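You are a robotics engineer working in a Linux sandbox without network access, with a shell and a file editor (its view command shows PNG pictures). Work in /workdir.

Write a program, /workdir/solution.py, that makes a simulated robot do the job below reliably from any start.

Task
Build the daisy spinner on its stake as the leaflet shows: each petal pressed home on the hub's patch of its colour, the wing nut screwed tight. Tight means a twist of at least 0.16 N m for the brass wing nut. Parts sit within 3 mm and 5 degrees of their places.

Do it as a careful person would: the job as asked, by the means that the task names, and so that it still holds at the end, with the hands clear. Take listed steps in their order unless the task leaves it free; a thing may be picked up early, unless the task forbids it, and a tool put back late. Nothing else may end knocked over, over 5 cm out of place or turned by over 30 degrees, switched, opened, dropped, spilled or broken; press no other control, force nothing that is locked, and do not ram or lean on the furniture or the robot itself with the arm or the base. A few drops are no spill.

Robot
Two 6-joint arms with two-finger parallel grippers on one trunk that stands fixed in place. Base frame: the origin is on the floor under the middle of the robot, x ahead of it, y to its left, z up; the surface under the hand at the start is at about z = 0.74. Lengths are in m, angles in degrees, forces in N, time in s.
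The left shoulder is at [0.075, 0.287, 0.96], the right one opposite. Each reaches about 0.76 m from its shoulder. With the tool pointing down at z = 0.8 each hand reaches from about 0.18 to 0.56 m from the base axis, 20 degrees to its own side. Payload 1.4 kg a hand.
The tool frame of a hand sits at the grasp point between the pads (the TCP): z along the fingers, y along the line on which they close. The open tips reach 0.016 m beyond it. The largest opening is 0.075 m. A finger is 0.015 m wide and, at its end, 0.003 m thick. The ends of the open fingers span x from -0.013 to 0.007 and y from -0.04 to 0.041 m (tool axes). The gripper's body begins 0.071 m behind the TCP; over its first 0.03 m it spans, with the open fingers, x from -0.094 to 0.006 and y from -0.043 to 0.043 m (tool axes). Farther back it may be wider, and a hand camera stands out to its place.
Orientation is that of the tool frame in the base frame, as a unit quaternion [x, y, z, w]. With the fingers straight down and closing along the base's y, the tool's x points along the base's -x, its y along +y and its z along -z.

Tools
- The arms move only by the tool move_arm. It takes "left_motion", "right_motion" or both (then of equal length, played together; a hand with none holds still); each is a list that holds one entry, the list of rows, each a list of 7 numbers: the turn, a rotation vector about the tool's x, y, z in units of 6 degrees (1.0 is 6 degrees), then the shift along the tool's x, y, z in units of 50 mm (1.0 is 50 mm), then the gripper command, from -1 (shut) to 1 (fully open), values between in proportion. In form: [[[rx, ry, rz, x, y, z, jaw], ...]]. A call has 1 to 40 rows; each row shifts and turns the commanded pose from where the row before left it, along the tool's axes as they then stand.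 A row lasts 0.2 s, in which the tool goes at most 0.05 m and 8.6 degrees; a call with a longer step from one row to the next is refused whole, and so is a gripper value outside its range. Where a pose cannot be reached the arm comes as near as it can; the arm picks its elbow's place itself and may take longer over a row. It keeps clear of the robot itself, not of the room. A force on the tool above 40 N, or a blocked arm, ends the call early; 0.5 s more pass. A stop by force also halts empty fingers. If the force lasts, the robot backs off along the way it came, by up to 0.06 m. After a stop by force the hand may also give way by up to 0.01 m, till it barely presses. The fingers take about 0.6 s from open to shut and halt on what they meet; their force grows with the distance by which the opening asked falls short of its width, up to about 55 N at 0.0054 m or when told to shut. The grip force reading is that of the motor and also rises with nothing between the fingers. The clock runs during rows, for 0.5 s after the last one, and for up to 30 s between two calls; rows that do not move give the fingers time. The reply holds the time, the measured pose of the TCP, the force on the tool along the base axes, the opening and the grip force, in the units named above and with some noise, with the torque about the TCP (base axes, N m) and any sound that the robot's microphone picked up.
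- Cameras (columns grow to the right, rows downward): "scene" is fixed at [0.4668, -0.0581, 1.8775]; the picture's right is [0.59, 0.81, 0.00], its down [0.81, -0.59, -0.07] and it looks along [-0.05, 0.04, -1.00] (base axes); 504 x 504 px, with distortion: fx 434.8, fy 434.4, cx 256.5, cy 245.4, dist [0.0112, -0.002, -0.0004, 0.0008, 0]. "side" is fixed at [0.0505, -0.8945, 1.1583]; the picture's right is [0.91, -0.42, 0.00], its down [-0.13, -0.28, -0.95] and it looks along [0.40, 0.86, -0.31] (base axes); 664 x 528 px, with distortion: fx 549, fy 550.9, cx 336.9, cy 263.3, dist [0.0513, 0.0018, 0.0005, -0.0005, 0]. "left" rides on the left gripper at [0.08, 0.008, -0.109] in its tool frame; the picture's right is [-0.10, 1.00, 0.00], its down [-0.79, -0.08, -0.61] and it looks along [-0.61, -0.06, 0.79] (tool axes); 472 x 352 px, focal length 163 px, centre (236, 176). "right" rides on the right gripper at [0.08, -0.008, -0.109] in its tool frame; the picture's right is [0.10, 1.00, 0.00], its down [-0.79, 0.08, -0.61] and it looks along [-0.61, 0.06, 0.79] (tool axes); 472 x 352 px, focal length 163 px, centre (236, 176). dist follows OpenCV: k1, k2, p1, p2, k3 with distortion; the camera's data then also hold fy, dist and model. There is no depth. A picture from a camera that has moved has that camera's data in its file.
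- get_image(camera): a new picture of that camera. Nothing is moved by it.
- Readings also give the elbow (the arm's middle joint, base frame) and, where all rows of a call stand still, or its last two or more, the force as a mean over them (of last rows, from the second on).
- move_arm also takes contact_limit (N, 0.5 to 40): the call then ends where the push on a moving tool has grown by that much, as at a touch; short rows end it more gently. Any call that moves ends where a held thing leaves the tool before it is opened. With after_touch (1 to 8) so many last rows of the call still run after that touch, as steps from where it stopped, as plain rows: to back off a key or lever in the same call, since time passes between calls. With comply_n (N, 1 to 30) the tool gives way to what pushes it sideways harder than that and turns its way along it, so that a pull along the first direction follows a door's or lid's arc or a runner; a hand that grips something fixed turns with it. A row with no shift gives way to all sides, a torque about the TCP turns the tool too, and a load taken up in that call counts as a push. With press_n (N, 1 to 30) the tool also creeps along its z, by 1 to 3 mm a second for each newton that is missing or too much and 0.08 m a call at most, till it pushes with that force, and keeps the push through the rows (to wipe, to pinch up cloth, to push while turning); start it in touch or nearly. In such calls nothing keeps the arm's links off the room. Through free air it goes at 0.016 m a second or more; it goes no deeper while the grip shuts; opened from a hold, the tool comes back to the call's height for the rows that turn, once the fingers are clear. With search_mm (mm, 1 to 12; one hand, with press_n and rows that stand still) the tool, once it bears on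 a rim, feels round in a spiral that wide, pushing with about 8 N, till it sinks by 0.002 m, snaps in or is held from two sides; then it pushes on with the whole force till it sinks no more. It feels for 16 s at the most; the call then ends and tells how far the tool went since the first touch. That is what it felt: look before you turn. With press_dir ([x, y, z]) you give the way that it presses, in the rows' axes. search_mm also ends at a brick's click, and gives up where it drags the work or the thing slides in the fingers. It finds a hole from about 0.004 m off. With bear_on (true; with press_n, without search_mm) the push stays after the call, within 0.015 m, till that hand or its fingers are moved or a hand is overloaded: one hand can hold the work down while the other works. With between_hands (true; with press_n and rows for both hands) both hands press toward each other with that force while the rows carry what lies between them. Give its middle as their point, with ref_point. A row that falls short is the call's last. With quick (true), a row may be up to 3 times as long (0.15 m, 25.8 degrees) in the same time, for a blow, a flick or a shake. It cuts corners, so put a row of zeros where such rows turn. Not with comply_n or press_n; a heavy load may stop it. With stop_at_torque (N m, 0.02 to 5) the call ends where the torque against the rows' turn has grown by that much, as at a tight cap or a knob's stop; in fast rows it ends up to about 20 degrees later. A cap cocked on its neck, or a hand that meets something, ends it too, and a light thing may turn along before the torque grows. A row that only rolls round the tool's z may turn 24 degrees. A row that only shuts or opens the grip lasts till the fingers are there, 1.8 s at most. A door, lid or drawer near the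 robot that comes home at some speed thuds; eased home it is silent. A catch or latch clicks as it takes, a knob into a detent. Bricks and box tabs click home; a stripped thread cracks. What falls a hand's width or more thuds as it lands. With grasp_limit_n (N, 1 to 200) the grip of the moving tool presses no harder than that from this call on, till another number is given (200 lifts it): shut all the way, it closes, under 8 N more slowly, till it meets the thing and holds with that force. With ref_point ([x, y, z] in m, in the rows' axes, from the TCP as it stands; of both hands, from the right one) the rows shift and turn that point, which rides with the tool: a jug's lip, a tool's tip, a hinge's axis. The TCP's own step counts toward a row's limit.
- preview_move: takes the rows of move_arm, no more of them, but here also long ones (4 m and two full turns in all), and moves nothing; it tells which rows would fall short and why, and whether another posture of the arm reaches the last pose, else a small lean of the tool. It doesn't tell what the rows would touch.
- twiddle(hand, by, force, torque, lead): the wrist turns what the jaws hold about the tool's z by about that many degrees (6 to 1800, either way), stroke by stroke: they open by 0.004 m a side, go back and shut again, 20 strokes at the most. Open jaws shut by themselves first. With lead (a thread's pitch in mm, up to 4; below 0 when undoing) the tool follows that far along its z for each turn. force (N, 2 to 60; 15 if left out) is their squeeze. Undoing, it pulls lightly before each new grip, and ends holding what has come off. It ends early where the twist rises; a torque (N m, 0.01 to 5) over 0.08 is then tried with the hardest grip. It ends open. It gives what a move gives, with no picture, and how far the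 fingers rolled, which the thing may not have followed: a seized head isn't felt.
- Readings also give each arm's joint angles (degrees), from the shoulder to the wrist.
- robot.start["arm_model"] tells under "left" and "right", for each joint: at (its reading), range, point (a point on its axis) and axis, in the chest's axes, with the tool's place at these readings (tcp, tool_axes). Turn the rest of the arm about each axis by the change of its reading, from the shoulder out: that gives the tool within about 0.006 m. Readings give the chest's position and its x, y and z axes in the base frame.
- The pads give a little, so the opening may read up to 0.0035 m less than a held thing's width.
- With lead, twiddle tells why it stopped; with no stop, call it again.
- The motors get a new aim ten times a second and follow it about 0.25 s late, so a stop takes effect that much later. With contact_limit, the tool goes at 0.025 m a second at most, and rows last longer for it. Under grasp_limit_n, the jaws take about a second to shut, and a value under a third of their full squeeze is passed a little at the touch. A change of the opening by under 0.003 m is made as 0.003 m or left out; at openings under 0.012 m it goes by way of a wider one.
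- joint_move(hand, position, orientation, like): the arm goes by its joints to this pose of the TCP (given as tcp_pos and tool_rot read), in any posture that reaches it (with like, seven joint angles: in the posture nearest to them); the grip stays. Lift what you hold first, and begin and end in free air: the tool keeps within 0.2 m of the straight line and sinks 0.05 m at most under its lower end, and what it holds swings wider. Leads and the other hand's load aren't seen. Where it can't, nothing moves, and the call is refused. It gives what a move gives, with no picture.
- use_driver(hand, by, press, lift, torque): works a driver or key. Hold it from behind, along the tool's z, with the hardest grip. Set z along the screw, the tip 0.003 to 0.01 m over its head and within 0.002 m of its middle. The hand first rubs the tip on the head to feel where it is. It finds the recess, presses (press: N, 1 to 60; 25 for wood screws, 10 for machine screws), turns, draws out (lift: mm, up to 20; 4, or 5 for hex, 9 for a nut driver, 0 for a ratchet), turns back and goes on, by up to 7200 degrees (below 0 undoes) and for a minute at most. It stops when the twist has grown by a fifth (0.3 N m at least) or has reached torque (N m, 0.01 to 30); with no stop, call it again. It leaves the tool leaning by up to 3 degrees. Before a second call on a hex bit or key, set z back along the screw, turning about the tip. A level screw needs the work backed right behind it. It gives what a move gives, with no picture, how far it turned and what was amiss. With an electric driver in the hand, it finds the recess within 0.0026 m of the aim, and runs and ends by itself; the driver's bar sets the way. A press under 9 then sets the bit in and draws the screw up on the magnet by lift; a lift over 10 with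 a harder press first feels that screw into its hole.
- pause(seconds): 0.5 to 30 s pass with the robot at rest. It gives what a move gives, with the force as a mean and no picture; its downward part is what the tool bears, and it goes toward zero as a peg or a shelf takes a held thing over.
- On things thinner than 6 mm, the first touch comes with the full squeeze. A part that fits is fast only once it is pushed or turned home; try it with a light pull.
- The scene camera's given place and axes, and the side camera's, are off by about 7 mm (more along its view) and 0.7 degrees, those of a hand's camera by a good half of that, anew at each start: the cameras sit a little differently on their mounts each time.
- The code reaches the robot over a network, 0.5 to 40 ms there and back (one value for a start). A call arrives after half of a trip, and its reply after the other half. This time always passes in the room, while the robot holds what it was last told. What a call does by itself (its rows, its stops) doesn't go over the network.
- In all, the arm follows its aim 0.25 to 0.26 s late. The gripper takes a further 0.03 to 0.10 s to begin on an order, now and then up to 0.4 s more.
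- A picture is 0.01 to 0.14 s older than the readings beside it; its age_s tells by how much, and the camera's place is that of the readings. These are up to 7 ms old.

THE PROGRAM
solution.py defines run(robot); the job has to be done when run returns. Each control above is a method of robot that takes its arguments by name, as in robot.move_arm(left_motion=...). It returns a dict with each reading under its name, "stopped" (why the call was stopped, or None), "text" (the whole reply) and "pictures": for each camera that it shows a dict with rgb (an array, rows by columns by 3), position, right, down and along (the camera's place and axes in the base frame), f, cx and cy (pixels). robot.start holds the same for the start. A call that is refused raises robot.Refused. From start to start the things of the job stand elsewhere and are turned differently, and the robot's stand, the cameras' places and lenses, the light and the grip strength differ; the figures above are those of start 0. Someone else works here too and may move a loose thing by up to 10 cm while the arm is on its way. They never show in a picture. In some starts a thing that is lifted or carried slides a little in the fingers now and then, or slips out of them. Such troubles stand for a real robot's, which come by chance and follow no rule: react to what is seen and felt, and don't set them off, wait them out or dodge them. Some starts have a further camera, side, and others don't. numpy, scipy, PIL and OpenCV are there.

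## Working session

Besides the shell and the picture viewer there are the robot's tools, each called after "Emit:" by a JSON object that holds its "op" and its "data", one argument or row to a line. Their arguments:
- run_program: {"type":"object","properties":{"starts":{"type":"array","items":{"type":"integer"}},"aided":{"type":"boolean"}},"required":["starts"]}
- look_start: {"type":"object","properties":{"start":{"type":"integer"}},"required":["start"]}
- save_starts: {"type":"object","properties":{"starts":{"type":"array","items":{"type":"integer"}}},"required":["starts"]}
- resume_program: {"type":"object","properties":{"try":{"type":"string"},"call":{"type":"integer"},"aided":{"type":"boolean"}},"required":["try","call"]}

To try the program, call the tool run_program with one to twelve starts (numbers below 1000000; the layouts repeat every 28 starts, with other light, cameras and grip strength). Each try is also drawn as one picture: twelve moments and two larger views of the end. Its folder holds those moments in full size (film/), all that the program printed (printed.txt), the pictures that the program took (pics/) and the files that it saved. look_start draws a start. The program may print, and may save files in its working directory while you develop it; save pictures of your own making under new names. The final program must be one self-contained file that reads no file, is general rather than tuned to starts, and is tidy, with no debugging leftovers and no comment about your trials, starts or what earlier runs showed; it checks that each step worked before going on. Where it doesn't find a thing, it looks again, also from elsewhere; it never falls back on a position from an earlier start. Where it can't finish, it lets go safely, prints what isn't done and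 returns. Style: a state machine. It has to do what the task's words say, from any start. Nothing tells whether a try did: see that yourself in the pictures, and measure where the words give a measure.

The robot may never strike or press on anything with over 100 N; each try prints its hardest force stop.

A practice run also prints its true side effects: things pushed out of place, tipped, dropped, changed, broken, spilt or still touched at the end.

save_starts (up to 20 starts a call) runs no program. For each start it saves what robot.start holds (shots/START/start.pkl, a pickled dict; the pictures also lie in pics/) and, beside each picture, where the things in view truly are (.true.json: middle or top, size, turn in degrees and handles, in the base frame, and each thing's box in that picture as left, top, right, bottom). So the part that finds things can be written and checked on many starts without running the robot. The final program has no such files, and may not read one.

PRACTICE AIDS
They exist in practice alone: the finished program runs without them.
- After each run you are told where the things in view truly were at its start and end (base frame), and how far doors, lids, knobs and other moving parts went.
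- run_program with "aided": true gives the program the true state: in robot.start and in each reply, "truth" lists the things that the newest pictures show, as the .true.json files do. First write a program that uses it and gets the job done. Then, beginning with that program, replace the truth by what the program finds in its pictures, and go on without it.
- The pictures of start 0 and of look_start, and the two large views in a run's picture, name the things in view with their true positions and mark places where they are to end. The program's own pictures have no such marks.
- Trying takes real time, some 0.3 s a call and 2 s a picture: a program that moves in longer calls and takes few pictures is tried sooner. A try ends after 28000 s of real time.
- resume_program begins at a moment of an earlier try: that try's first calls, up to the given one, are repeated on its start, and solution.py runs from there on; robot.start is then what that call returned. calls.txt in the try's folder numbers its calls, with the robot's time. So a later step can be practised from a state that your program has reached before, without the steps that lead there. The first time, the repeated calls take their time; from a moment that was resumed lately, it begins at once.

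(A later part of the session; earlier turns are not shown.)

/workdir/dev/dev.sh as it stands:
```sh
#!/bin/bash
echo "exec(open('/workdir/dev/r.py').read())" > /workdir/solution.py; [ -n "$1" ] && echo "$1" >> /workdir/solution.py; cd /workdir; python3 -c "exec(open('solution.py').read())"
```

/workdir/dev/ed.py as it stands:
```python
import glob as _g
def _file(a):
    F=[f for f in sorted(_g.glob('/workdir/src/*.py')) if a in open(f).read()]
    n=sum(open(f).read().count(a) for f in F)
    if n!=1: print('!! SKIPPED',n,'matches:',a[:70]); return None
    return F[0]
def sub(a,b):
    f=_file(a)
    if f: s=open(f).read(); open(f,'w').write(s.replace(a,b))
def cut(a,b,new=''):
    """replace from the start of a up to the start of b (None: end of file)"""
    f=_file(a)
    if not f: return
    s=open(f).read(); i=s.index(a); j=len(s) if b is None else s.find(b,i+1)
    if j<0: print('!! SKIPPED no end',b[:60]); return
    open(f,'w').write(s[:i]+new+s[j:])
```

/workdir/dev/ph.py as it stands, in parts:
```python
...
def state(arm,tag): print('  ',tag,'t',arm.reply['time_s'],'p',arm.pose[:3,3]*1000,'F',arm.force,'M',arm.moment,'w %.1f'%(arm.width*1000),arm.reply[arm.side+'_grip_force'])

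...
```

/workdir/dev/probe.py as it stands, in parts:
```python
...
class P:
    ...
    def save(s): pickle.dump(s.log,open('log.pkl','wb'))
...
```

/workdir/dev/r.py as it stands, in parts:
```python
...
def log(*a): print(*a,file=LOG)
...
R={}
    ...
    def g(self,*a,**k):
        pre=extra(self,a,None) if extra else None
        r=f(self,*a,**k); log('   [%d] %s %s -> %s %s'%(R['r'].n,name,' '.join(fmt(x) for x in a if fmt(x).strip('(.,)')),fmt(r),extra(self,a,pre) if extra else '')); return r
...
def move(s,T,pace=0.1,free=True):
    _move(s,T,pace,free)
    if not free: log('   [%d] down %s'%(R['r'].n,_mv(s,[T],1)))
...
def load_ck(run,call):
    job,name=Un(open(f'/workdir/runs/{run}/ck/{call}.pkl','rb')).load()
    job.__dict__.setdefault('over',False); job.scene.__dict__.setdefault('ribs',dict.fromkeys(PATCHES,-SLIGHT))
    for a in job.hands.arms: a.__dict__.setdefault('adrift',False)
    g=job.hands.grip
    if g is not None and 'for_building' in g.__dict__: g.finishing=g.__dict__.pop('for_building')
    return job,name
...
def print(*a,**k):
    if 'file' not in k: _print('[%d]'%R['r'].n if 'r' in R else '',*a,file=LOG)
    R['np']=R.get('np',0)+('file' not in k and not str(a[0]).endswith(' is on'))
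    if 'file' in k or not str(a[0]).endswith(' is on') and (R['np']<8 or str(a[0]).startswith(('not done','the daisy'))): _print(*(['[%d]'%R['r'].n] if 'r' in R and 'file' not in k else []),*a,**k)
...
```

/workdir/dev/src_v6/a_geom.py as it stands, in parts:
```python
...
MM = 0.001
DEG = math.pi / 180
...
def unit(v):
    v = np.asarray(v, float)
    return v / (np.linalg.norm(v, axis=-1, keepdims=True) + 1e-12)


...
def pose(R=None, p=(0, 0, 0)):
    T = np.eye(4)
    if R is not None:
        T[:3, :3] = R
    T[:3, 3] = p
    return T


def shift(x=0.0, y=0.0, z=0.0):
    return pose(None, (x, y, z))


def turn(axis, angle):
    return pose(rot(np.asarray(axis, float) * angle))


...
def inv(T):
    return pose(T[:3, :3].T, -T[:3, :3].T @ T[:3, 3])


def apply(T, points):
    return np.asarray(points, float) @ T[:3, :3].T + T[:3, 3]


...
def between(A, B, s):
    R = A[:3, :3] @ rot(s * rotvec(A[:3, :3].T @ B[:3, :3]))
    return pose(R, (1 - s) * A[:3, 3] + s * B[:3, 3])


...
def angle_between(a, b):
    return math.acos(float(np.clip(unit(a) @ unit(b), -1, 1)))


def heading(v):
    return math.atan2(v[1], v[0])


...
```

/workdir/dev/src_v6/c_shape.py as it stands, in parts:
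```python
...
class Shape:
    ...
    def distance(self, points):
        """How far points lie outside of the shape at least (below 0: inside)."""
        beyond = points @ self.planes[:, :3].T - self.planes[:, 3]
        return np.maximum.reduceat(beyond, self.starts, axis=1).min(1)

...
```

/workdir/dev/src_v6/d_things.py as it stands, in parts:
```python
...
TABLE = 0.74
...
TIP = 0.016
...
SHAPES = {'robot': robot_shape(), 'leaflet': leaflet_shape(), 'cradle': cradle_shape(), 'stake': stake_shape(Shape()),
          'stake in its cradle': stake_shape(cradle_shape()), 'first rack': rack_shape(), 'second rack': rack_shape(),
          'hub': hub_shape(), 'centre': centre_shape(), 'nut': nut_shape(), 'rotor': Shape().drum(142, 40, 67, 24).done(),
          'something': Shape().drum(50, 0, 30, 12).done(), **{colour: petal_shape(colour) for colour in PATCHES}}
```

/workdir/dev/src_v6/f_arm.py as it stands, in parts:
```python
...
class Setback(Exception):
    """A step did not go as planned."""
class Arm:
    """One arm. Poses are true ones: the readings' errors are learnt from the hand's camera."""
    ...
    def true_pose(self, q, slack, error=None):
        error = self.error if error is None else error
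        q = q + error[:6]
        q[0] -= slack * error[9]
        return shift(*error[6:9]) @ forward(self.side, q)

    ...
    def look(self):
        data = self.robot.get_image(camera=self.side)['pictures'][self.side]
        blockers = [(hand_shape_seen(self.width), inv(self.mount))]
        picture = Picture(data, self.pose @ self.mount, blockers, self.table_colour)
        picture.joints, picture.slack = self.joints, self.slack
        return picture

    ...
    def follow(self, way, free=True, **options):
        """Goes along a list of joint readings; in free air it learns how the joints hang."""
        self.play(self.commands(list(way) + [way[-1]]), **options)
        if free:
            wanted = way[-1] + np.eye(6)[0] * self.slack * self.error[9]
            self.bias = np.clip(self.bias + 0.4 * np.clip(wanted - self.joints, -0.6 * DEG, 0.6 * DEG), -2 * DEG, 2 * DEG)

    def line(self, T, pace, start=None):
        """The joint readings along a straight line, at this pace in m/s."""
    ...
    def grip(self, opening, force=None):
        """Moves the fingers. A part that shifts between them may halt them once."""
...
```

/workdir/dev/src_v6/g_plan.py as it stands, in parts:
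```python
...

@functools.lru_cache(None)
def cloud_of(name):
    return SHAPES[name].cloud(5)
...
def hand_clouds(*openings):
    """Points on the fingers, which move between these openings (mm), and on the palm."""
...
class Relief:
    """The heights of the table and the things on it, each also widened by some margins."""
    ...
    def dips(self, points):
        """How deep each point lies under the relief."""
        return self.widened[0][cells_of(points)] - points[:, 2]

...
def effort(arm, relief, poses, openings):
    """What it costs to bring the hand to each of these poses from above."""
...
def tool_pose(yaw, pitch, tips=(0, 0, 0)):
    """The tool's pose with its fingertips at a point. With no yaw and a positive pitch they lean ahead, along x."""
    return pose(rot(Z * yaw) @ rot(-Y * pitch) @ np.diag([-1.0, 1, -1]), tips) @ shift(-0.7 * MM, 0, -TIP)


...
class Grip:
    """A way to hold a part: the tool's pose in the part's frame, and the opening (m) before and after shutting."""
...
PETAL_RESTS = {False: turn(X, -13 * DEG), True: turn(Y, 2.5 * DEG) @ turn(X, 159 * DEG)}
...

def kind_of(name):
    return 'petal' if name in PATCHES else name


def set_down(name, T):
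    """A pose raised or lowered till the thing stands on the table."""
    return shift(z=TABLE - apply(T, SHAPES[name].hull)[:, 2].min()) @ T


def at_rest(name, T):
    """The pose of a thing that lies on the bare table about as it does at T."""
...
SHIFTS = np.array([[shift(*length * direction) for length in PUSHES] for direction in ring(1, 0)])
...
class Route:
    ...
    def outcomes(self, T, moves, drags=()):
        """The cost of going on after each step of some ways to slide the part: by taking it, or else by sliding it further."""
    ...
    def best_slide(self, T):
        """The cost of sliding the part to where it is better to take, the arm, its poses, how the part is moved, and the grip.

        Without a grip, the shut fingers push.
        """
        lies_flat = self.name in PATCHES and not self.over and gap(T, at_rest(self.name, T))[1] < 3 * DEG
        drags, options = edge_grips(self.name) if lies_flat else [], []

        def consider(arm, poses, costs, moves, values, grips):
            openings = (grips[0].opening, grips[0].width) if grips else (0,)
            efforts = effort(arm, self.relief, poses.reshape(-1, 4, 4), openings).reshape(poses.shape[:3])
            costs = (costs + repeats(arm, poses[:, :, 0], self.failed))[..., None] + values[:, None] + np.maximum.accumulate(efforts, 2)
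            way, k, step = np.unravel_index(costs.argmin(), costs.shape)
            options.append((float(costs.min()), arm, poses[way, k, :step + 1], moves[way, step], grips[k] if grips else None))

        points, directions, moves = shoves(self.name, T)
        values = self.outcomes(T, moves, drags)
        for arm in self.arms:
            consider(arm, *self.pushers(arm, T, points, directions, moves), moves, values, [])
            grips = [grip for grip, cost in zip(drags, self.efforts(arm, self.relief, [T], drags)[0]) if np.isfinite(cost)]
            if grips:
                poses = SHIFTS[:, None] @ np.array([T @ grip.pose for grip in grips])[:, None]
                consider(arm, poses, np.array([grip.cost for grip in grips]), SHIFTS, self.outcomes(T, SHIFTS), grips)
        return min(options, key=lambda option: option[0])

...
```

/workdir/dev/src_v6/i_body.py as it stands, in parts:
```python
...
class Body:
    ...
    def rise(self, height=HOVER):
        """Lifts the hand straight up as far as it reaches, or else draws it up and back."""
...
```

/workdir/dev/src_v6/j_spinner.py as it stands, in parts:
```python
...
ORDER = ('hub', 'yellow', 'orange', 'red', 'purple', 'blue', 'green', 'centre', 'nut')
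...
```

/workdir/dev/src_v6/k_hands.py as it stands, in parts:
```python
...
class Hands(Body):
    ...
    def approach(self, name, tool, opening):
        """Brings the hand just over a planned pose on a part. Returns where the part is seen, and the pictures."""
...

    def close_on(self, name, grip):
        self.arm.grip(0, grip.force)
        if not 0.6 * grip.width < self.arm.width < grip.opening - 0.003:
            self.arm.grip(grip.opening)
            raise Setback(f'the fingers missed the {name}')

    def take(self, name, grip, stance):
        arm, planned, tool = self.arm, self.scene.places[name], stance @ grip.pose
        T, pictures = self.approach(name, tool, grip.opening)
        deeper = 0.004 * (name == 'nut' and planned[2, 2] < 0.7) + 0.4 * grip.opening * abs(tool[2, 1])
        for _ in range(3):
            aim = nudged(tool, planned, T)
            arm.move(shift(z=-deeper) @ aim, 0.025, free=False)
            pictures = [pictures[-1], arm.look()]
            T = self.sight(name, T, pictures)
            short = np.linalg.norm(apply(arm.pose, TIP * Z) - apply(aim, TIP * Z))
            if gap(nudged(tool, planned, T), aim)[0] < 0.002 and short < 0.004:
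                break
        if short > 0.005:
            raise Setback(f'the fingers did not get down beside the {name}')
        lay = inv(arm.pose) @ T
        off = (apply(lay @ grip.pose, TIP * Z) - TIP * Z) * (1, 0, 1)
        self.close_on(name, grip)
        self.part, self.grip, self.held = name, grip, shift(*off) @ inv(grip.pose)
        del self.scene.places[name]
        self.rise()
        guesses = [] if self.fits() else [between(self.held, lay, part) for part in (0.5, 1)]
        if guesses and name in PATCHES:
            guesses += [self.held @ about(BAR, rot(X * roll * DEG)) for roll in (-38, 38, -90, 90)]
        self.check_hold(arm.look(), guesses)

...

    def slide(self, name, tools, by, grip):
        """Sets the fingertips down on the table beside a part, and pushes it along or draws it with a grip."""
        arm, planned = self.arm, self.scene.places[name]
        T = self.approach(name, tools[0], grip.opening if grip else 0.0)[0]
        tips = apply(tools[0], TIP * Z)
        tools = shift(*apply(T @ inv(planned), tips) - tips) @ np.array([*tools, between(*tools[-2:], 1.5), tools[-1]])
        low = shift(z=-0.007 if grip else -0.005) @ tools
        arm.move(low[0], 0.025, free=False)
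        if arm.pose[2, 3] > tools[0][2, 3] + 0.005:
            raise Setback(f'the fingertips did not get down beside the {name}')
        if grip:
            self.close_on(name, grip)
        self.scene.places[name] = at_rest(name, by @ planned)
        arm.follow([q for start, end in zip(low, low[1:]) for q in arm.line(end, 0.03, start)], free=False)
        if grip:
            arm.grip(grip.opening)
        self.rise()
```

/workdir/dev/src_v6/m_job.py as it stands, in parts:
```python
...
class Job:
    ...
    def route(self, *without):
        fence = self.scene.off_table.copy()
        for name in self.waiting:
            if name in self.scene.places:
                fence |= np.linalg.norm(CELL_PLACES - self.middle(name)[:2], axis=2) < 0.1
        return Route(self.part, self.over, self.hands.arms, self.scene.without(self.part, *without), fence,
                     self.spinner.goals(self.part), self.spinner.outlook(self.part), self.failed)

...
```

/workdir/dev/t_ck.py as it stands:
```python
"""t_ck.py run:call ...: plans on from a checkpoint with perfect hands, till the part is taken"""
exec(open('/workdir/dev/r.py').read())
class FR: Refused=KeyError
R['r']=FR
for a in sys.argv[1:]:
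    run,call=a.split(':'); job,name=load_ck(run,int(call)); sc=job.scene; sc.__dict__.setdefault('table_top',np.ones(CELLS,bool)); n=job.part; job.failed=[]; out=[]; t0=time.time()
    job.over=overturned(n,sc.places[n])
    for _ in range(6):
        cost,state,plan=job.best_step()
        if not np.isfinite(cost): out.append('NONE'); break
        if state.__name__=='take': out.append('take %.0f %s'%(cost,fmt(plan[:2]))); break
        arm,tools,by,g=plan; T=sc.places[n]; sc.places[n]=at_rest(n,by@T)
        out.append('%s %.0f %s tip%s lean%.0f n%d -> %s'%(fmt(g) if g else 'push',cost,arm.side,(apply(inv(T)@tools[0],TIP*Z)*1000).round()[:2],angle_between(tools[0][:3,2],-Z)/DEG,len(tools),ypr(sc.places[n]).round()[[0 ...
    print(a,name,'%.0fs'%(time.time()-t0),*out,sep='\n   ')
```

```bash
cd /workdir; cat > /tmp/e.py <<'E'
exec(open('/workdir/dev/ed.py').read())
cut('''@functools.lru_cache(None)
def edge_grips(name):''','def kind_of(name):','''def backed(tools):
    """Poses of the tool that are drawn back, level, till the fingertips are clear of what they held."""
    tools = np.array(tools)
    tools[..., :3, 3] -= 0.022 * unit(tools[..., :3, 2] * (1, 1, 0))
    return tools


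@functools.lru_cache(None)
def blade_grips():
    """Grips on the faces of a lying petal's blade, with one fingertip slid under its raised edge."""
    shape, rest, grips = SHAPES[ORDER[1]], set_down(ORDER[1], PETAL_RESTS[False]), []
    fingers, steps = hand_clouds(20)[0], np.arange(0.04, 0, -0.001)
    fingers, own = fingers[fingers[:, 2] > -0.02], Relief({ORDER[1]: rest})
    for yaw in range(150, 290, 15):
        for pitch in (50, 57, 63):
            for spin in (75, 85, 95, -85, -95, -105):
                T = tool_pose(yaw * DEG, pitch * DEG) @ turn(Z, spin * DEG)
                tip, ahead = apply(T, (0, -0.01 * np.sign(T[2, 1]), TIP)), unit(T[:3, 2] * (1, 1, 0))
                T = shift(0.085 - tip[0], 0.009 - tip[1], TABLE + 0.0005 - apply(T, fingers)[:, 2].min()) @ T
                poses = [inv(rest) @ shift(*-step * ahead) @ T for step in steps]
                free = np.logical_and.accumulate([shape.distance(apply(P, fingers)).min() > 0.3 * MM for P in poses])
                depth = (own.dips((0.085, 0.009, TABLE + 0.001) - steps[free, None] * ahead) > 0).sum()
                if depth >= 4:
                    grips.append(Grip(poses[free.sum() - 1], 0.02, 0.002, 12, 4 + 1.5 * max(0, 10 - depth)))
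    return grips


''')
sub('edge_grips(self.name) if lies_flat','blade_grips() if lies_flat')
sub('''            efforts = effort(arm, self.relief, poses.reshape(-1, 4, 4), openings).reshape(poses.shape[:3])
''','''            efforts = np.max([effort(arm, self.relief, P.reshape(-1, 4, 4), openings).reshape(poses.shape[:3])
                              for P in ([poses, backed(poses)] if grips else [poses])], 0)
''')
cut('    def slide(self, name, tools, by, grip):',None,'''    def slide(self, name, tools, by, grip):
        """Sets the fingertips down on the table beside a part, and pushes it along or draws it by its blade."""
        arm, planned = self.arm, self.scene.places[name]
        tools = [backed(tools[0]), *tools, backed(tools[-1])] if grip else [*tools, between(*tools[-2:], 1.5), tools[-1]]
        T = self.approach(name, tools[0], grip.opening if grip else 0.0)[0]
        tips = apply(tools[1 if grip else 0], TIP * Z)
        tools = shift(*(apply(T @ inv(planned), tips) - tips)[:2]) @ np.array(tools)

        def glide(poses, height):
            poses = shift(z=height) @ poses
            arm.follow([q for start, end in zip(poses, poses[1:]) for q in arm.line(end, 0.03, start)], free=False)

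        arm.move(shift(z=-0.005) @ tools[0], 0.025, free=False)
        if arm.pose[2, 3] > tools[0][2, 3] + 0.005:
            raise Setback(f'the fingertips did not get down beside the {name}')
        self.scene.places[name] = at_rest(name, by @ planned)
        if grip:
            glide(np.array([tools[0], between(*tools[:2], 1.15)]), -0.005)
            arm.grip(0, grip.force)
            glide(tools[1:-1], 0.003)
            arm.grip(grip.opening)
        glide(tools[-2:] if grip else tools, -0.005)
        self.rise()
''')
sub('''    def close_on(self, name, grip):
        self.arm.grip(0, grip.force)
        if not 0.6 * grip.width < self.arm.width < grip.opening - 0.003:
            self.arm.grip(grip.opening)
            raise Setback(f'the fingers missed the {name}')

''','')
sub('''        self.close_on(name, grip)
        self.part, self.grip''','''        arm.grip(0, grip.force)
        if not 0.6 * grip.width < arm.width < grip.opening - 0.003:
            arm.grip(grip.opening)
            raise Setback(f'the fingers missed the {name}')
        self.part, self.grip''')
E
python3 /tmp/e.py; grep -n "close_on\|edge_grips" src/*.py; sed -n '/^def unit/,/^$/p;/^def shift/,/^$/p' src/a_geom.py; cat > /tmp/c.py <<'E'
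exec(open('/workdir/dev/r.py').read())
t=time.time(); G=blade_grips(); print(len(G),time.time()-t,np.round([g.cost for g in G]))
E
python3 /tmp/c.py; python3 dev/t_ck.py 052_start4:115 052_start32:103 052_start60:103 051_start14:109
```

```text
def unit(v):
    v = np.asarray(v, float)
    return v / (np.linalg.norm(v, axis=-1, keepdims=True) + 1e-12)

def shift(x=0.0, y=0.0, z=0.0):
    return pose(None, (x, y, z))

166 0.7612965106964111 [13. 13. 13. 13. 13. 13. 13. 10. 12. 12. 13. 12. 13. 12. 10. 12. 13. 10.  8.  8.  8. 10. 13.  8.  8. 10. 10. 12. 12.  8.  6.  7. 10. 12.  8.  6.  4.  4.  7. 12.  7.  4.  8.  8. 10. 12.  8.
  4.  6.  8. 13.  8.  4.  4.  4.  6. 13.  6.  4.  4.  6.  6. 12.  6.  4.  4.  4.  4.  8.  4.  4.  4.  4.  4.  6.  4.  4.  4.  4.  7. 10.  6.  4.  4.  4.  4.  7.  4.  4.  4.  4.  4.  6.  4.
  4.  4.  4.  4.  6.  4.  4.  4.  4.  4.  4.  4.  4.  4.  4.  4.  4.  4.  4.  6.  4.  4.  4.  4.  4.  4.  4.  4.  4.  4.  4.  4.  4.  4.  4.  4.  4. 12.  4.  4.  4.  4.  4.  7.  4.  4.  4.
  4.  4.  4.  4.  4.  4.  4.  4.  7.  4.  4.  4.  6. 13.  4.  4.  4.  4.  4. 10.  4.  4.  4.  4.  4.]
052_start4:115
   decide
   7s
   push 141 right tip[75. 36.] lean52 n4 -> [173. 779.  -6.]
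   G(p-47 [99. -4. 10.] o20) 84 left tip[99. -4.] lean57 n10 -> [173. 701.  39.]
   take 35 (left,G(p-50 [24.  0.  7.] o28))
052_start32:103
   decide
   6s
   push 144 right tip[88. 36.] lean52 n4 -> [176. 798.   7.]
   G(p-42 [88.  9. 11.] o20) 142 right tip[88.  9.] lean50 n3 -> [176. 793.  26.]
   G(p-47 [99. -4. 10.] o20) 66 left tip[99. -4.] lean57 n10 -> [176. 706.  50.]
   take 17 (left,G(p-44 [23.  0.  6.] o28))
052_start60:103
   decide
   8s
   push 139 right tip[88. 36.] lean52 n4 -> [177. 771. -28.]
   push 140 right tip[88. 36.] lean52 n4 -> [157. 771. -28.]
   G(p-63 [94.  4. 12.] o20) 73 left tip[94.  4.] lean63 n10 -> [157. 684.  -5.]
   push 30 left tip[ 26. -20.] lean42 n4 -> [128. 658. -39.]
   take 17 (left,G(p-44 [23.  0.  6.] o22))
051_start14:109
   decide
   2s
   push 33 left tip[26. 36.] lean55 n10 -> [-49. 601. 144.]
   take 12 (left,G(p36 [2. 0. 6.] o28))
```

```bash
cd /workdir; cat > /tmp/c.py <<'E'
exec(open('/workdir/dev/r.py').read())
class FR: Refused=KeyError
R['r']=FR
G=blade_grips()
for a in ('052_start4:115','052_start32:103','052_start60:103'):
    run,call=a.split(':'); job,name=load_ck(run,int(call)); job.failed=[]; r=job.route(); T=job.scene.places['orange']
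    print(a,ypr(T).round(),{k:ypr(v).round()[[0,3,4]].tolist() for k,v in job.scene.places.items() if k in('stake','cradle','leaflet')})
    vals=r.outcomes(T,SHIFTS)
    for arm in job.hands.arms:
        P=np.array([T@g.pose for g in G]); e=np.maximum(effort(arm,r.relief,P,(0.02,0.002)),effort(arm,r.relief,backed(P),(0.02,0.002)))+[g.cost for g in G]
        for k in np.argsort(e)[:3]:
            if not np.isfinite(e[k]): continue
            Q=SHIFTS@P[k]; ee=np.maximum(*[effort(arm,r.relief,q.reshape(-1,4,4),(0.02,0.002)).reshape(Q.shape[:2]) for q in (Q,backed(Q))]); ee=np.maximum.accumulate(ee,1)
            c=ee+vals; w,s=np.unravel_index(c.argmin(),c.shape)
            print('  ',arm.side,round(e[k],1),G[k].cost,'hd %.0f'%(heading(G[k].pose[:3,2])/DEG),'lean %.0f'%(angle_between(P[k][:3,2],-Z)/DEG),'steps',np.isfinite(ee).sum(1),'best',w,s,round(c.min(),1))
E
python3 /tmp/c.py; ls runs/052_start4/pics | head -3; python3 -c "
from PIL import Image
im=Image.open('/workdir/shots/4/pics/000_scene.png'); im.resize((900,900)).save('/workdir/view/a.png')"
```

```text
052_start4:115 [-164.    0.  -13.  779.   -6.  742.] {'stake': [-45.0, 546.0, -49.0], 'cradle': [-45.0, 546.0, -49.0], 'leaflet': [-44.0, 626.0, -251.0]}
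052_start32:103 [-164.    0.  -13.  798.    7.  742.] {'stake': [-45.0, 567.0, -38.0], 'cradle': [-45.0, 567.0, -38.0], 'leaflet': [-44.0, 648.0, -239.0]}
052_start60:103 [-164.    0.  -13.  771.  -28.  742.] {'stake': [-45.0, 539.0, -72.0], 'cradle': [-45.0, 539.0, -72.0], 'leaflet': [-43.0, 627.0, -276.0]}
000_left.json
000_left.png
000_right.json
```

View /workdir/view/a.png

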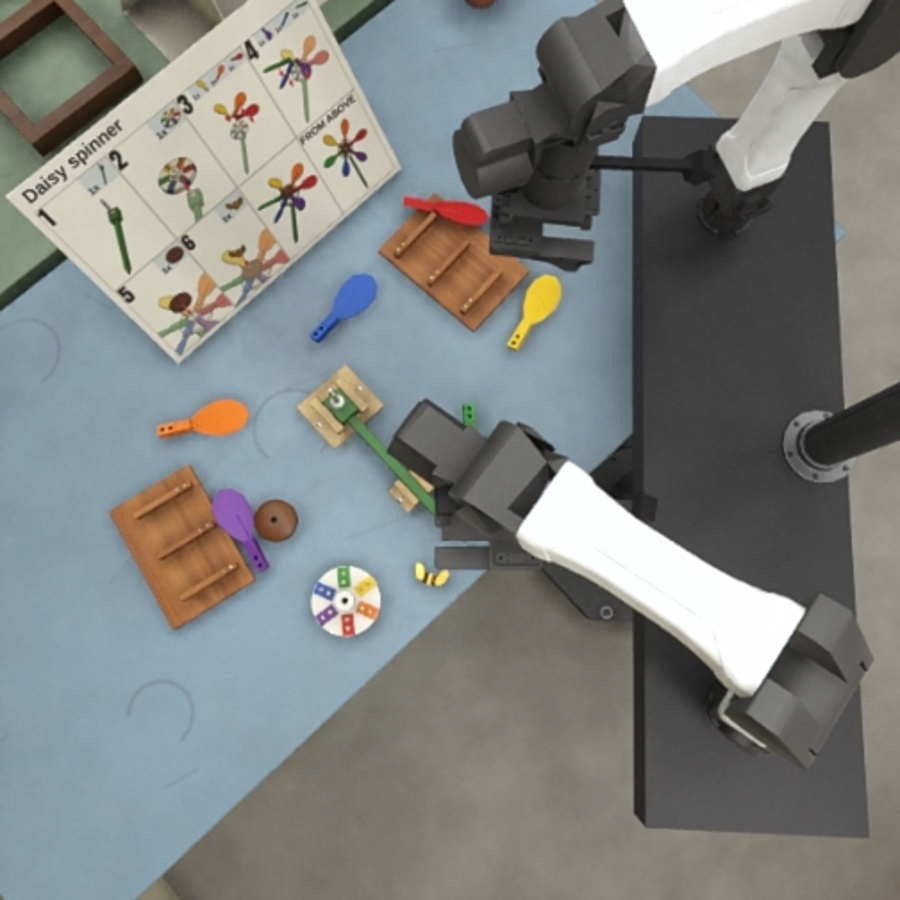

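```bash
cd /workdir; cat > /tmp/c.py <<'E'
exec(open('/workdir/dev/r.py').read())
class FR: Refused=KeyError
R['r']=FR
def allgrips():
    shape, rest, grips = SHAPES[ORDER[1]], set_down(ORDER[1], PETAL_RESTS[False]), []
    fingers, steps = hand_clouds(20)[0], np.arange(0.04, 0, -0.001)
    fingers, own = fingers[fingers[:, 2] > -0.02], Relief({ORDER[1]: rest})
    for yaw in range(130, 250, 10):
        for pitch in (46,52,58,64,70):
            for spin in (60,70,80,90,100,110,120,-60,-70,-80,-90,-100,-110,-120):
                T = tool_pose(yaw * DEG, pitch * DEG) @ turn(Z, spin * DEG)
                tip, ahead = apply(T, (0, -0.01 * np.sign(T[2, 1]), TIP)), unit(T[:3, 2] * (1, 1, 0))
                T = shift(0.085 - tip[0], 0.009 - tip[1], TABLE + 0.0005 - apply(T, fingers)[:, 2].min()) @ T
                poses = [inv(rest) @ shift(*-step * ahead) @ T for step in steps]
                free = np.logical_and.accumulate([shape.distance(apply(P, fingers)).min() > 0.3 * MM for P in poses])
                depth = (own.dips((0.085, 0.009, TABLE + 0.001) - steps[free, None] * ahead) > 0).sum()
                if depth >= 3:
                    grips.append(((yaw,pitch,spin,int(depth)),poses[free.sum() - 1]))
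    return grips
G=allgrips()
for a in ('052_start4:115','052_start32:103','052_start60:103'):
    run,call=a.split(':'); job,name=load_ck(run,int(call)); job.failed=[]; r=job.route(); T=job.scene.places['orange']
    print(a)
    vals=r.outcomes(T,SHIFTS)
    for arm in job.hands.arms:
        P=np.array([T@g[1] for g in G]); e=np.maximum(effort(arm,r.relief,P,(0.02,0.002)),effort(arm,r.relief,backed(P),(0.02,0.002)))
        for k in np.argsort(e)[:9]:
            if not np.isfinite(e[k]): continue
            Q=SHIFTS@P[k]; ee=np.maximum(*[effort(arm,r.relief,q.reshape(-1,4,4),(0.02,0.002)).reshape(Q.shape[:2]) for q in (Q,backed(Q))]); ee=np.maximum.accumulate(ee,1)
            c=ee+vals; w,s=np.unravel_index(c.argmin(),c.shape)
            print('  ',arm.side,round(e[k],1),G[k][0],'steps',np.isfinite(ee).sum(1),'best',w,s,round(c.min(),1))
E
python3 /tmp/c.py
```

```text
052_start4:115
   left 3.2 (150, 46, -100, 3) steps [ 1  1  2  3  8  9 10 10 10 10 10  8  6  5  4  3  3  3  2  2  1  1  1  1] best 10 9 32.0
   left 4.8 (140, 46, -100, 3) steps [ 1  1  1  2  4  8  9 10 10 10 10 10  7  6  5  6  5  3  1  1  1  1  1  1] best 11 9 33.2
   left 39.8 (150, 46, -90, 3) steps [ 1  1  1  1  3  4  3  3 10 10 10  8  6  5  4  4  3  1  1  1  1  1  1  1] best 10 9 68.6
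   right 1.1 (180, 46, 100, 3) steps [ 4  4  4  4  5  6  1  1  1  1  2  2  2  6 10 10 10 10 10  9  8  7  5  4] best 15 9 29.8
   right 1.2 (190, 46, 110, 3) steps [ 3  3  3  3  4  5  8  3  3  4  4  4  6  8 10 10 10 10  7  6  5  5  4  3] best 14 9 29.6
   right 1.4 (190, 46, 100, 5) steps [ 2  2  2  2  3  4  6  4  4  4  4  5  6  8 10 10 10 10  8  7  6  4  3  2] best 14 9 29.8
   right 4.0 (190, 52, 100, 5) steps [4 4 4 4 1 1 1 1 1 1 3 3 2 2 2 2 2 1 1 1 1 1 1 4] best 11 2 37.6
   right 4.1 (180, 46, 90, 5) steps [ 3  3  3  3  4  5  2  2  2  2  2  2  4  6 10 10 10  5  6  4  8  5  4  3] best 14 9 32.5
   right 4.8 (170, 46, 60, 5) steps [2 2 2 2 2 1 1 1 1 1 1 1 1 1 1 1 1 1 1 1 1 3 2 2] best 0 0 inf
   right 4.9 (200, 46, 110, 5) steps [ 1  1  1  1  1  1  2 10  6  5  6  6  7 10 10 10 10  7  5  4  2  1  1  1] best 14 9 33.3
   right 4.9 (200, 52, 100, 8) steps [1 1 1 1 1 3 2 2 3 3 1 1 1 1 1 1 1 2 3 2 1 1 1 1] best 9 2 38.7
   right 5.3 (190, 46, 90, 7) steps [ 2  1  2  2  2  2  4  5  5  4  5  5  6  8 10 10 10  2  3  3  2  2  2  2] best 14 9 33.7
052_start32:103
   left 3.0 (150, 46, -100, 3) steps [ 1  2  2  3  8  9 10 10 10 10 10  8  6  5  4  3  3  3  2  2  1  1  1  1] best 10 9 32.7
   left 4.5 (140, 46, -100, 3) steps [ 1  1  1  2  4  8  9 10 10 10 10 10  7  6  5  6  5  3  2  1  1  1  1  1] best 11 9 34.2
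   left 38.6 (130, 46, -110, 3) steps [ 1  1  1  1  1  4  5 10 10  9 10 10  8  7  6  7  7  1  1  1  1  1  1  1] best 11 9 68.4
   left 39.1 (150, 46, -90, 3) steps [ 1  1  1  1  3  3  3  3 10 10 10  8  6  5  4  4  3  2  1  1  1  1  1  1] best 10 9 68.9
   right 1.2 (180, 46, 100, 3) steps [ 3  3  3  4  4  1  1  1  1  1  1  2  2  5 10 10 10 10 10  9  8  6  5  4] best 15 9 32.1
   right 1.2 (190, 46, 110, 3) steps [ 3  3  3  3  3  5  7  3  3  3  3  4  6  8 10 10 10 10  8  6  6  5  4  3] best 14 9 31.9
   right 1.5 (190, 46, 100, 5) steps [ 2  2  2  2  3  3  5  4  4  4  4  5  6  8 10 10 10 10  9  7  6  3  3  2] best 14 9 32.2
   right 4.0 (190, 52, 100, 5) steps [ 4  4  4  4  1  1  1  1  1  1  3  3  2  2 10  2  2  1  1  1  1  1  1  4] best 14 9 34.7
   right 4.2 (180, 46, 90, 5) steps [ 3  3  3  3  3  4  2  2  2  2  2  2  3  6 10 10 10  5  6  4  8  5  4  3] best 14 9 34.8
   right 5.3 (200, 52, 100, 8) steps [1 1 1 1 1 3 2 2 3 5 1 1 1 1 1 1 1 1 3 3 2 1 1 1] best 9 4 39.4
   right 5.3 (170, 46, 60, 5) steps [2 1 1 2 2 1 1 1 1 1 1 1 1 1 2 1 1 1 1 1 1 3 2 2] best 0 0 inf
   right 5.9 (190, 46, 90, 7) steps [ 1  1  1  1  2  2  3  4  4  4  5  5  6  8 10 10 10  2  3  3  2  2  2  1] best 14 9 36.6
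   right 36.2 (200, 46, 110, 5) steps [ 1  1  1  1  1  1  2  6  6  5  5  6  7 10 10 10 10  8  5  4  1  1  1  1] best 14 9 66.9
052_start60:103
   left 2.8 (150, 46, -100, 3) steps [ 1  2  2  3  8  9  5  6 10 10 10  8  6  5  3  3  3  3  2  2  1  1  1  1] best 10 9 31.4
   left 4.0 (140, 46, -100, 3) steps [ 1  1  1  2  2  2  9  3  3 10 10 10  7  6  5  6  5  3  2  1  1  1  1  1] best 11 9 32.4
   left 37.1 (130, 46, -110, 3) steps [ 1  1  1  1  2  4  5 10 10 10 10 10  8  7  6  7  7  2  1  1  1  1  1  1] best 11 9 65.3
   left 38.8 (150, 46, -90, 3) steps [ 1  1  1  1  3  4  3  3 10 10 10  8  6  5  4  3  3  2  1  1  1  1  1  1] best 10 9 67.3
   right 1.1 (180, 46, 100, 3) steps [ 3  3  3  3  4  5  1  1  1  2  2  2  3  7 10 10 10  8  6  9  9  5  4  3] best 15 9 28.4
   right 1.3 (190, 46, 110, 3) steps [ 2  2  2  2  3  4  6  3  3  4  4  4  6  8 10 10 10 10  8  7  6  4  3  2] best 14 9 27.8
   right 2.2 (190, 46, 100, 5) steps [ 1  1  1  2  2  2  4  4  4  4  4  5  6  8 10 10 10  5  4  7  4  2  2  2] best 14 9 28.7
   right 4.1 (190, 52, 100, 5) steps [3 3 3 3 1 1 1 1 1 1 1 2 2 2 2 2 2 1 1 1 1 1 1 1] best 0 0 inf
   right 4.3 (180, 46, 90, 5) steps [ 2  2  2  2  3  3  2  2  2  2  2  2  4  6 10 10 10  5  6  4  7  4  3  2] best 14 9 30.8
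   right 4.9 (170, 46, 70, 5) steps [2 2 2 1 1 1 1 1 1 1 1 1 1 1 1 1 1 1 1 1 4 3 2 2] best 0 0 inf
   right 6.4 (170, 46, 60, 5) steps [1 1 1 1 1 1 1 1 1 1 1 1 1 2 1 1 1 1 1 1 2 2 1 1] best 0 0 inf
   right 7.5 (200, 52, 100, 8) steps [1 1 1 1 1 1 2 2 2 1 1 1 1 1 1 1 1 1 2 3 1 1 1 1] best 0 0 inf
   right 38.7 (190, 46, 90, 7) steps [ 1  1  1  1  1  1  2  5  5  4  5  5  6  8 10 10  2  2  3  3  2  1  1  1] best 14 9 65.2
```

```bash
cd /workdir; cat > /tmp/e.py <<'E'
exec(open('/workdir/dev/ed.py').read())
sub('for yaw in range(150, 290, 15):','for yaw in range(160, 290, 10):')
sub('for pitch in (50, 57, 63):','for pitch in (46, 52, 60):')
sub('for spin in (75, 85, 95, -85, -95, -105):','for spin in (80, 90, 100, -80, -90, -100):')
sub('4 + 1.5 * max(0, 10 - depth)','max(2, 12 - depth)')
E
python3 /tmp/e.py; python3 dev/t_ck.py 052_start4:115 052_start32:103 052_start60:103; dev/dev.sh "RESUME=('052_start4',115); STOP=lambda job,state: state.__name__=='study' and job.part=='hub' and not job.aside"
```

```text
052_start4:115
   decide
   6s
   G(p-45 [95. 10. 11.] o20) 66 right tip[95. 10.] lean46 n10 -> [-164.  701.  -51.]
   take 24 (right,G(p-50 [24.  0.  7.] o28))
052_start32:103
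   decide
   6s
   G(p-45 [95. 10. 11.] o20) 66 right tip[95. 10.] lean46 n10 -> [-164.  720.  -38.]
   take 21 (right,G(p-50 [24.  0.  7.] o28))
052_start60:103
   decide
   5s
   G(p-45 [95. 10. 11.] o20) 63 right tip[95. 10.] lean46 n10 -> [-164.  693.  -73.]
   take 21 (right,G(p-50 [24.  0.  7.] o28))
```

Emit:
{"op": "resume_program", "data": {
  "try": "052_start4",
  "call": 115,
  "aided": true
}}

```text
start 4: the program ran to its end; ended at 802 s after 257 calls; force stops 0; side effects: none; picture: runs/054_start4/film.png
truly, at the start (base frame, m): spinner hub middle [0.521, 0.204, 0.752], turned 99.0 degrees; daisy centre middle [0.621, 0.105, 0.748], turned 5.0 degrees; red petal middle [0.416, -0.342, 0.758], turned 171.0 degrees; orange petal middle [0.729, -0.022, 0.748], turned 137.0 degrees; yellow petal middle [0.291, -0.197, 0.748], turned 121.0 degrees; green petal middle [0.369, -0.001, 0.748], turned -84.0 degrees; blue petal middle [0.552, -0.192, 0.748], turned -8.0 degrees; purple petal middle [0.665, 0.119, 0.748], turned 3.0 degrees; brass wing nut middle [0.414, 0.167, 0.748], turned -14.0 degrees; spinner stake middle [0.465, 0.03, 0.787], turned -135.0 degrees; right petal rack middle [0.403, -0.269, 0.754], turned -129.0 degrees
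truly, at the end (base frame, m): spinner hub middle [0.521, 0.204, 0.752], turned 99.0 degrees; daisy centre middle [0.3, 0.008, 0.748], turned -87.0 degrees; red petal middle [0.416, -0.342, 0.758], turned 171.0 degrees; orange petal middle [0.782, 0.013, 0.75], turned 124.0 degrees; yellow petal middle [0.291, -0.197, 0.748], turned 121.0 degrees; green petal middle [0.369, -0.001, 0.748], turned -84.0 degrees; blue petal middle [0.32, -0.075, 0.748], turned -88.0 degrees; purple petal middle [0.665, 0.119, 0.748], turned 4.0 degrees; brass wing nut middle [0.414, 0.167, 0.748], turned -14.0 degrees; clay pot middle [0.382, -0.707, 0.777], turned -135.0 degrees; right petal rack middle [0.403, -0.269, 0.754], turned -129.0 degrees
[221] slide: the right arm cannot reach along that line
[253] decide: there is no way to get hold of the orange
[262] decide: there is no way to get hold of the orange
[271] decide: there is no way to get hold of the orange
[280] decide: there is no way to get hold of the orange
[289] decide: there is no way to get hold of the orange
[298] decide: there is no way to get hold of the orange
[372] not done: not built in are hub, yellow, orange, red, purple, blue, green, centre, nut
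cpu 78 mem 181
```

```bash
cd /workdir; cat /tmp/f.sh; cat dev/lg.sh; head -c 7000 runs/054_start4/log.txt | cut -c1-190; cat dev/sh.py
```

```text
f () 
{ 
    W=900 dev/lg.sh $1 $2 $3 "$4" | sed -E 's/\(\((left|right).*\) -> / .. -> /' | cut -c1-150
}
#!/bin/bash
# lg.sh run from to [grep -v pattern]: log lines between two call numbers
awk -v a=$2 -v b=$3 '{ if (match($0,/^== [0-9]+/)) n=substr($0,4,RLENGTH-3)+0; else if (match($0,/\[[0-9]+\]/)) n=substr($0,RSTART+1,RLENGTH-2)+0; if (n>=a && n<=b) print }' /workdir/runs/$1/log.txt | grep -v "${4:-^\$}" | sed 's/  */ /g; s/\[ /[/g' | cut -c1-${W:-170}
== 115 t0 cpu0 decide orange aside left
   [115] best_take [-164.3    0.   -13.   778.6   -6.   741.6] True -> (inf,None,None,None) 
   [115] best_slide [-164.3    0.   -13.   778.6   -6.   741.6] -> (36.76,right,.,[  0.    0.    0.  -77.9 -45.    0. ],G(p-45 [95. 10. 11.] o20)) 
   [115] best_take [-164.3    0.   -13.   700.6  -51.   741.6] True -> (23.59,right,G(p-50 [24.  0.  7.] o28),[-164.3    0.    -7.   700.8  -51.6  741.4]) 
   [115] best_take [-164.3    0.   -13.   778.6   -6.   741.6] True -> (inf,None,None,None) 
   [115] best_slide [-164.3    0.   -13.   778.6   -6.   741.6] -> (36.76,right,.,[  0.    0.    0.  -77.9 -45.    0. ],G(p-45 [95. 10. 11.] o20)) 
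   [115] best_take [-164.3    0.   -13.   700.6  -51.   741.6] True -> (23.59,right,G(p-50 [24.  0.  7.] o28),[-164.3    0.    -7.   700.8  -51.6  741.4]) 
== 115 t0 cpu6 slide orange aside left
   [120] sight orange [-164.3    0.   -13.   778.6   -6.   741.6] -> [-164.4    0.8  -13.4  778.7   -5.5  742.6] 
   [122] sight orange [-164.4    0.8  -13.4  778.7   -5.5  742.6] -> [-164.5    0.9  -13.5  778.6   -5.9  742.9] 
   [123] down miss [1.3 0.1 6.5] F[-3. -1.  2.]
   [125] grip 0 12 -> None w0.0
   [127] grip 0.02 -> None w20.1
== 129 t221 cpu7 study orange aside right
   [135] update orange -> 0.8591 [-172.5    0.   -13.   790.5   -0.5  741.6] rib -1.6
== 135 t227 cpu9 choose orange aside right
== 135 t227 cpu9 study orange aside right
   [141] update orange -> 0.8622 [-172.5    0.   -13.   790.4   -0.8  741.6] rib -2.0
   [141] update purple -> 0.8753 [-56.3   0.  -13.  640.9 162.8 741.6] rib -2.0
== 141 t240 cpu10 decide orange aside right
   [141] best_take [-172.5    0.   -13.   790.4   -0.8  741.6] True -> (inf,None,None,None) 
   [141] best_slide [-172.5    0.   -13.   790.4   -0.8  741.6] -> (40.17,left,.,[  0.    0.    0.  -86.9  23.3   0. ],G(p-43 [99.  0.  9.] o20)) 
   [141] best_take [-172.5    0.   -13.   703.5   22.5  741.6] True -> (75.12,left,G(p-50 [13.  0.  7.] o28),[167.5   0.   11.  703.2  16.3 741.5]) 
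   [141] best_take [-172.5    0.   -13.   790.4   -0.8  741.6] True -> (inf,None,None,None) 
   [141] best_slide [-172.5    0.   -13.   790.4   -0.8  741.6] -> (40.17,left,.,[  0.    0.    0.  -86.9  23.3   0. ],G(p-43 [99.  0.  9.] o20)) 
   [141] best_take [-172.5    0.   -13.   703.5   22.5  741.6] True -> (74.26,left,G(p-50 [13.  0.  7.] o28),[167.5   0.   11.  703.2  16.3 741.5]) 
== 141 t240 cpu15 slide orange aside right
   [146] sight orange [-172.5    0.   -13.   790.4   -0.8  741.6] -> [-172.3    0.8  -12.5  787.2    0.5  741.7] 
   [148] sight orange [-172.3    0.8  -12.5  787.2    0.5  741.7] -> [-172.4    1.1  -13.1  788.8    0.7  740.3] 
   [149] down miss [ 1.8 -1.4  6.8] F[-1.  2.  1.]
   [151] grip 0 12 -> None w0.0
   [153] grip 0.02 -> None w20.1
== 155 t276 cpu15 study orange aside left
   [161] update orange -> 0.866 [-163.1    0.   -13.   806.4    8.5  741.6] rib -2.0
== 161 t284 cpu17 choose orange aside left
== 161 t284 cpu17 study orange aside left
   [167] update orange -> 0.8694 [-162.3    0.   -13.   810.2    8.1  741.6] rib -2.0
== 167 t293 cpu18 decide orange aside left
   [167] best_take [-162.3    0.   -13.   810.2    8.1  741.6] True -> (inf,None,None,None) 
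   [167] best_slide [-162.3    0.   -13.   810.2    8.1  741.6] -> (45.18,right,.,[  0.   0.   0. -15.  26.   0.],G(p-60 [95.  5. 12.] o20)) 
   [167] best_take [-162.3    0.   -13.   795.2   34.1  741.6] True -> (inf,None,None,None) 
   [167] best_take [-162.3    0.   -13.   810.2    8.1  741.6] True -> (inf,None,None,None) 
   [167] best_slide [-162.3    0.   -13.   810.2    8.1  741.6] -> (45.18,right,.,[  0.   0.   0. -15.  26.   0.],G(p-60 [95.  5. 12.] o20)) 
   [167] best_take [-162.3    0.   -13.   795.2   34.1  741.6] True -> (inf,None,None,None) 
== 167 t293 cpu19 slide orange aside left
   [172] sight orange [-162.3    0.   -13.   810.2    8.1  741.6] -> [-163.1    1.1  -13.6  812.8    5.9  742.9] 
   [174] sight orange [-163.1    1.1  -13.6  812.8    5.9  742.9] -> [-162.8    1.9  -11.5  817.     6.1  741.3] 
   [175] down miss [1.8 0.  6.9] F[-2. -1.  1.]
   [177] grip 0 12 -> None w7.6
   [179] grip 0.02 -> None w20.5
== 181 t322 cpu20 study orange aside right
   [187] update orange -> 0.8565 [178.4   0.  -13.  813.9  16.1 741.6] rib -2.0
   [187] update first rack -> 0.9304 [ 34.3   0.    0.  746.7 147.3 740. ]
== 187 t339 cpu21 decide orange aside right
   [187] best_take [178.4   0.  -13.  813.9  16.1 741.6] True -> (inf,None,None,None) 
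   [187] best_slide [178.4   0.  -13.  813.9  16.1 741.6] -> (47.68,left,.,[  0.   0.   0. -90.   0.   0.],G(p-48 [100.   1.   9.] o20)) 
   [187] best_take [178.4   0.  -13.  723.9  16.1 741.6] True -> (inf,None,None,None) 
   [187] best_take [178.4   0.  -13.  813.9  16.1 741.6] True -> (inf,None,None,None) 
   [187] best_slide [178.4   0.  -13.  813.9  16.1 741.6] -> (45.67,left,.,[  0.   0.   0. -90.   0.   0.],G(p-48 [98.  0. 10.] o20)) 
   [187] best_take [178.4   0.  -13.  723.9  16.1 741.6] True -> (inf,None,None,None) 
== 187 t339 cpu23 slide orange aside right
   [192] sight orange [178.4   0.  -13.  813.9  16.1 741.6] -> [178.6   1.2 -13.8 811.7  17.3 741.8] 
   [194] sight orange [178.6   1.2 -13.8 811.7  17.3 741.8] -> [178.6   1.5 -14.3 813.6  17.2 740.7] 
   [195] down miss [ 0.4 -0.   6.1] F[-2.  0.  0.]
   [197] grip 0 12 -> None w0.0
   [199] grip 0.02 -> None w20.1
== 201 t370 cpu23 study orange aside left
   [207] update orange -> 0.8501 [-164.1    0.   -13.   817.5   24.5  741.6] rib -2.0
== 207 t377 cpu24 choose orange aside left
== 207 t377 cpu24 study orange aside left
   [213] update orange -> 0.8442 [-164.6    0.   -13.   815.8   25.3  741.6] rib -2.0
   [213] update purple -> 0.8875 [-56.6  -0.  -13.  638.2 162.1 741.6] rib -2.0
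== 213 t385 cpu25 decide orange aside left
   [213] best_take [-164.6    0.   -13.   815.8   25.3  741.6] True -> (inf,None,None,None) 
   [213] best_slide [-164.6    0.   -13.   815.8   25.3  741.6] -> (50.36,right,.,[  0.   0.   0. -20.   0.   0.],G(p-60 [95.  5. 12.] o20)) 
   [213] best_take [-164.6    0.   -13.   795.8   25.3  741.6] True -> (inf,None,None,None) 
   [213] best_take [-164.6    0.   -13.   815.8   25.3  741.6] True -> (inf,None,None,None) 
   [213] best_slide [-164.6    0.   -13.   815.8   25.3  741.6] -> (50.36,right,.,[  0.   0.   0. -20.   0.   0.],G(p-60 [95.  5. 12.] o20)) 
   [213] best_take [-164.6    0.   -13.   795.8   25.3  741.6] True -> (inf,None,None,None) 
== 213 t385 cpu27 slide orange aside left
   [218] sight orange [-164.6    0.   -13.   815.8   25.3  741.6] -> [-165.     1.3  -13.6  820.2   22.1  743.4] 
   [220] sight orange [-165.     1.3  -13.6  820.2   22.1  743.4] -> [-165.4    1.9  -10.6  825.5   21.7  741.1] 
   [221] down miss [1.  1.1 7.3] F[-1. -1.  1.]
[221] slide: the right arm cannot reach along that line
== 221 t405 cpu28 recover orange aside right
== 222 t407 cpu28 calibrate orange aside right
== 222 t407 cpu28 search orange aside right
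   [
exec(open('/workdir/dev/h.py').read()); exec(open('/workdir/dev/pic.py').read())
a=sys.argv; show(a[1],eval('['+a[2]+']'),int(a[3]) if len(a)>3 else 3,float(a[4]) if len(a)>4 else 1,eval(a[5]) if len(a)>5 else None)
```

```bash
cd /workdir; cat > /tmp/x.py <<'E'
RESUME=('052_start4',115); STOP=lambda job,state: state.__name__=='study'
_f=Arm.follow
def follow(s,way,free=True,**k):
    _f(s,way,free,**k)
    if not free: log('   glide',R['r'].n,'tips',(apply(s.pose,TIP*Z)*1000).round(1),'aim',(apply(s.true_pose(way[-1],0),TIP*Z)*1000).round(1),'low',round(apply(s.pose,hand_clouds(round(s.width*1000))[0])[:,2].min()*1000,1),s.force.round()); s.look()
Arm.follow=follow
_g=Arm.grip
def grip(s,*a):
    _g(s,*a); s.look()
Arm.grip=grip
E
dev/dev.sh "$(cat /tmp/x.py)"
```

```text
(no output)
```

Emit:
{"op": "resume_program", "data": {
  "try": "052_start4",
  "call": 115,
  "aided": true
}}

```text
start 4: the program ran to its end; ended at 228 s after 22 calls; force stops 0; side effects: none; picture: runs/055_start4/film.png
truly, at the start (base frame, m): spinner hub middle [0.521, 0.204, 0.752], turned 99.0 degrees; daisy centre middle [0.621, 0.105, 0.748], turned 5.0 degrees; red petal middle [0.416, -0.342, 0.758], turned 171.0 degrees; orange petal middle [0.729, -0.022, 0.748], turned 137.0 degrees; yellow petal middle [0.291, -0.197, 0.748], turned 121.0 degrees; green petal middle [0.369, -0.001, 0.748], turned -84.0 degrees; blue petal middle [0.552, -0.192, 0.748], turned -8.0 degrees; purple petal middle [0.665, 0.119, 0.748], turned 3.0 degrees; brass wing nut middle [0.414, 0.167, 0.748], turned -14.0 degrees; spinner stake middle [0.465, 0.03, 0.787], turned -135.0 degrees; right petal rack middle [0.403, -0.269, 0.754], turned -129.0 degrees
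truly, at the end (base frame, m): spinner hub middle [0.521, 0.204, 0.752], turned 99.0 degrees; daisy centre middle [0.3, 0.008, 0.748], turned -87.0 degrees; red petal middle [0.416, -0.342, 0.758], turned 171.0 degrees; orange petal middle [0.735, -0.012, 0.748], turned 120.0 degrees; yellow petal middle [0.291, -0.197, 0.748], turned 121.0 degrees; green petal middle [0.369, -0.001, 0.748], turned -84.0 degrees; blue petal middle [0.32, -0.075, 0.748], turned -88.0 degrees; purple petal middle [0.665, 0.119, 0.748], turned 4.0 degrees; brass wing nut middle [0.414, 0.167, 0.748], turned -14.0 degrees; clay pot middle [0.382, -0.707, 0.777], turned -135.0 degrees; right petal rack middle [0.403, -0.269, 0.754], turned -129.0 degrees
[137] not done: not built in are hub, yellow, orange, red, purple, blue, green, centre, nut
cpu 7 mem 175
```

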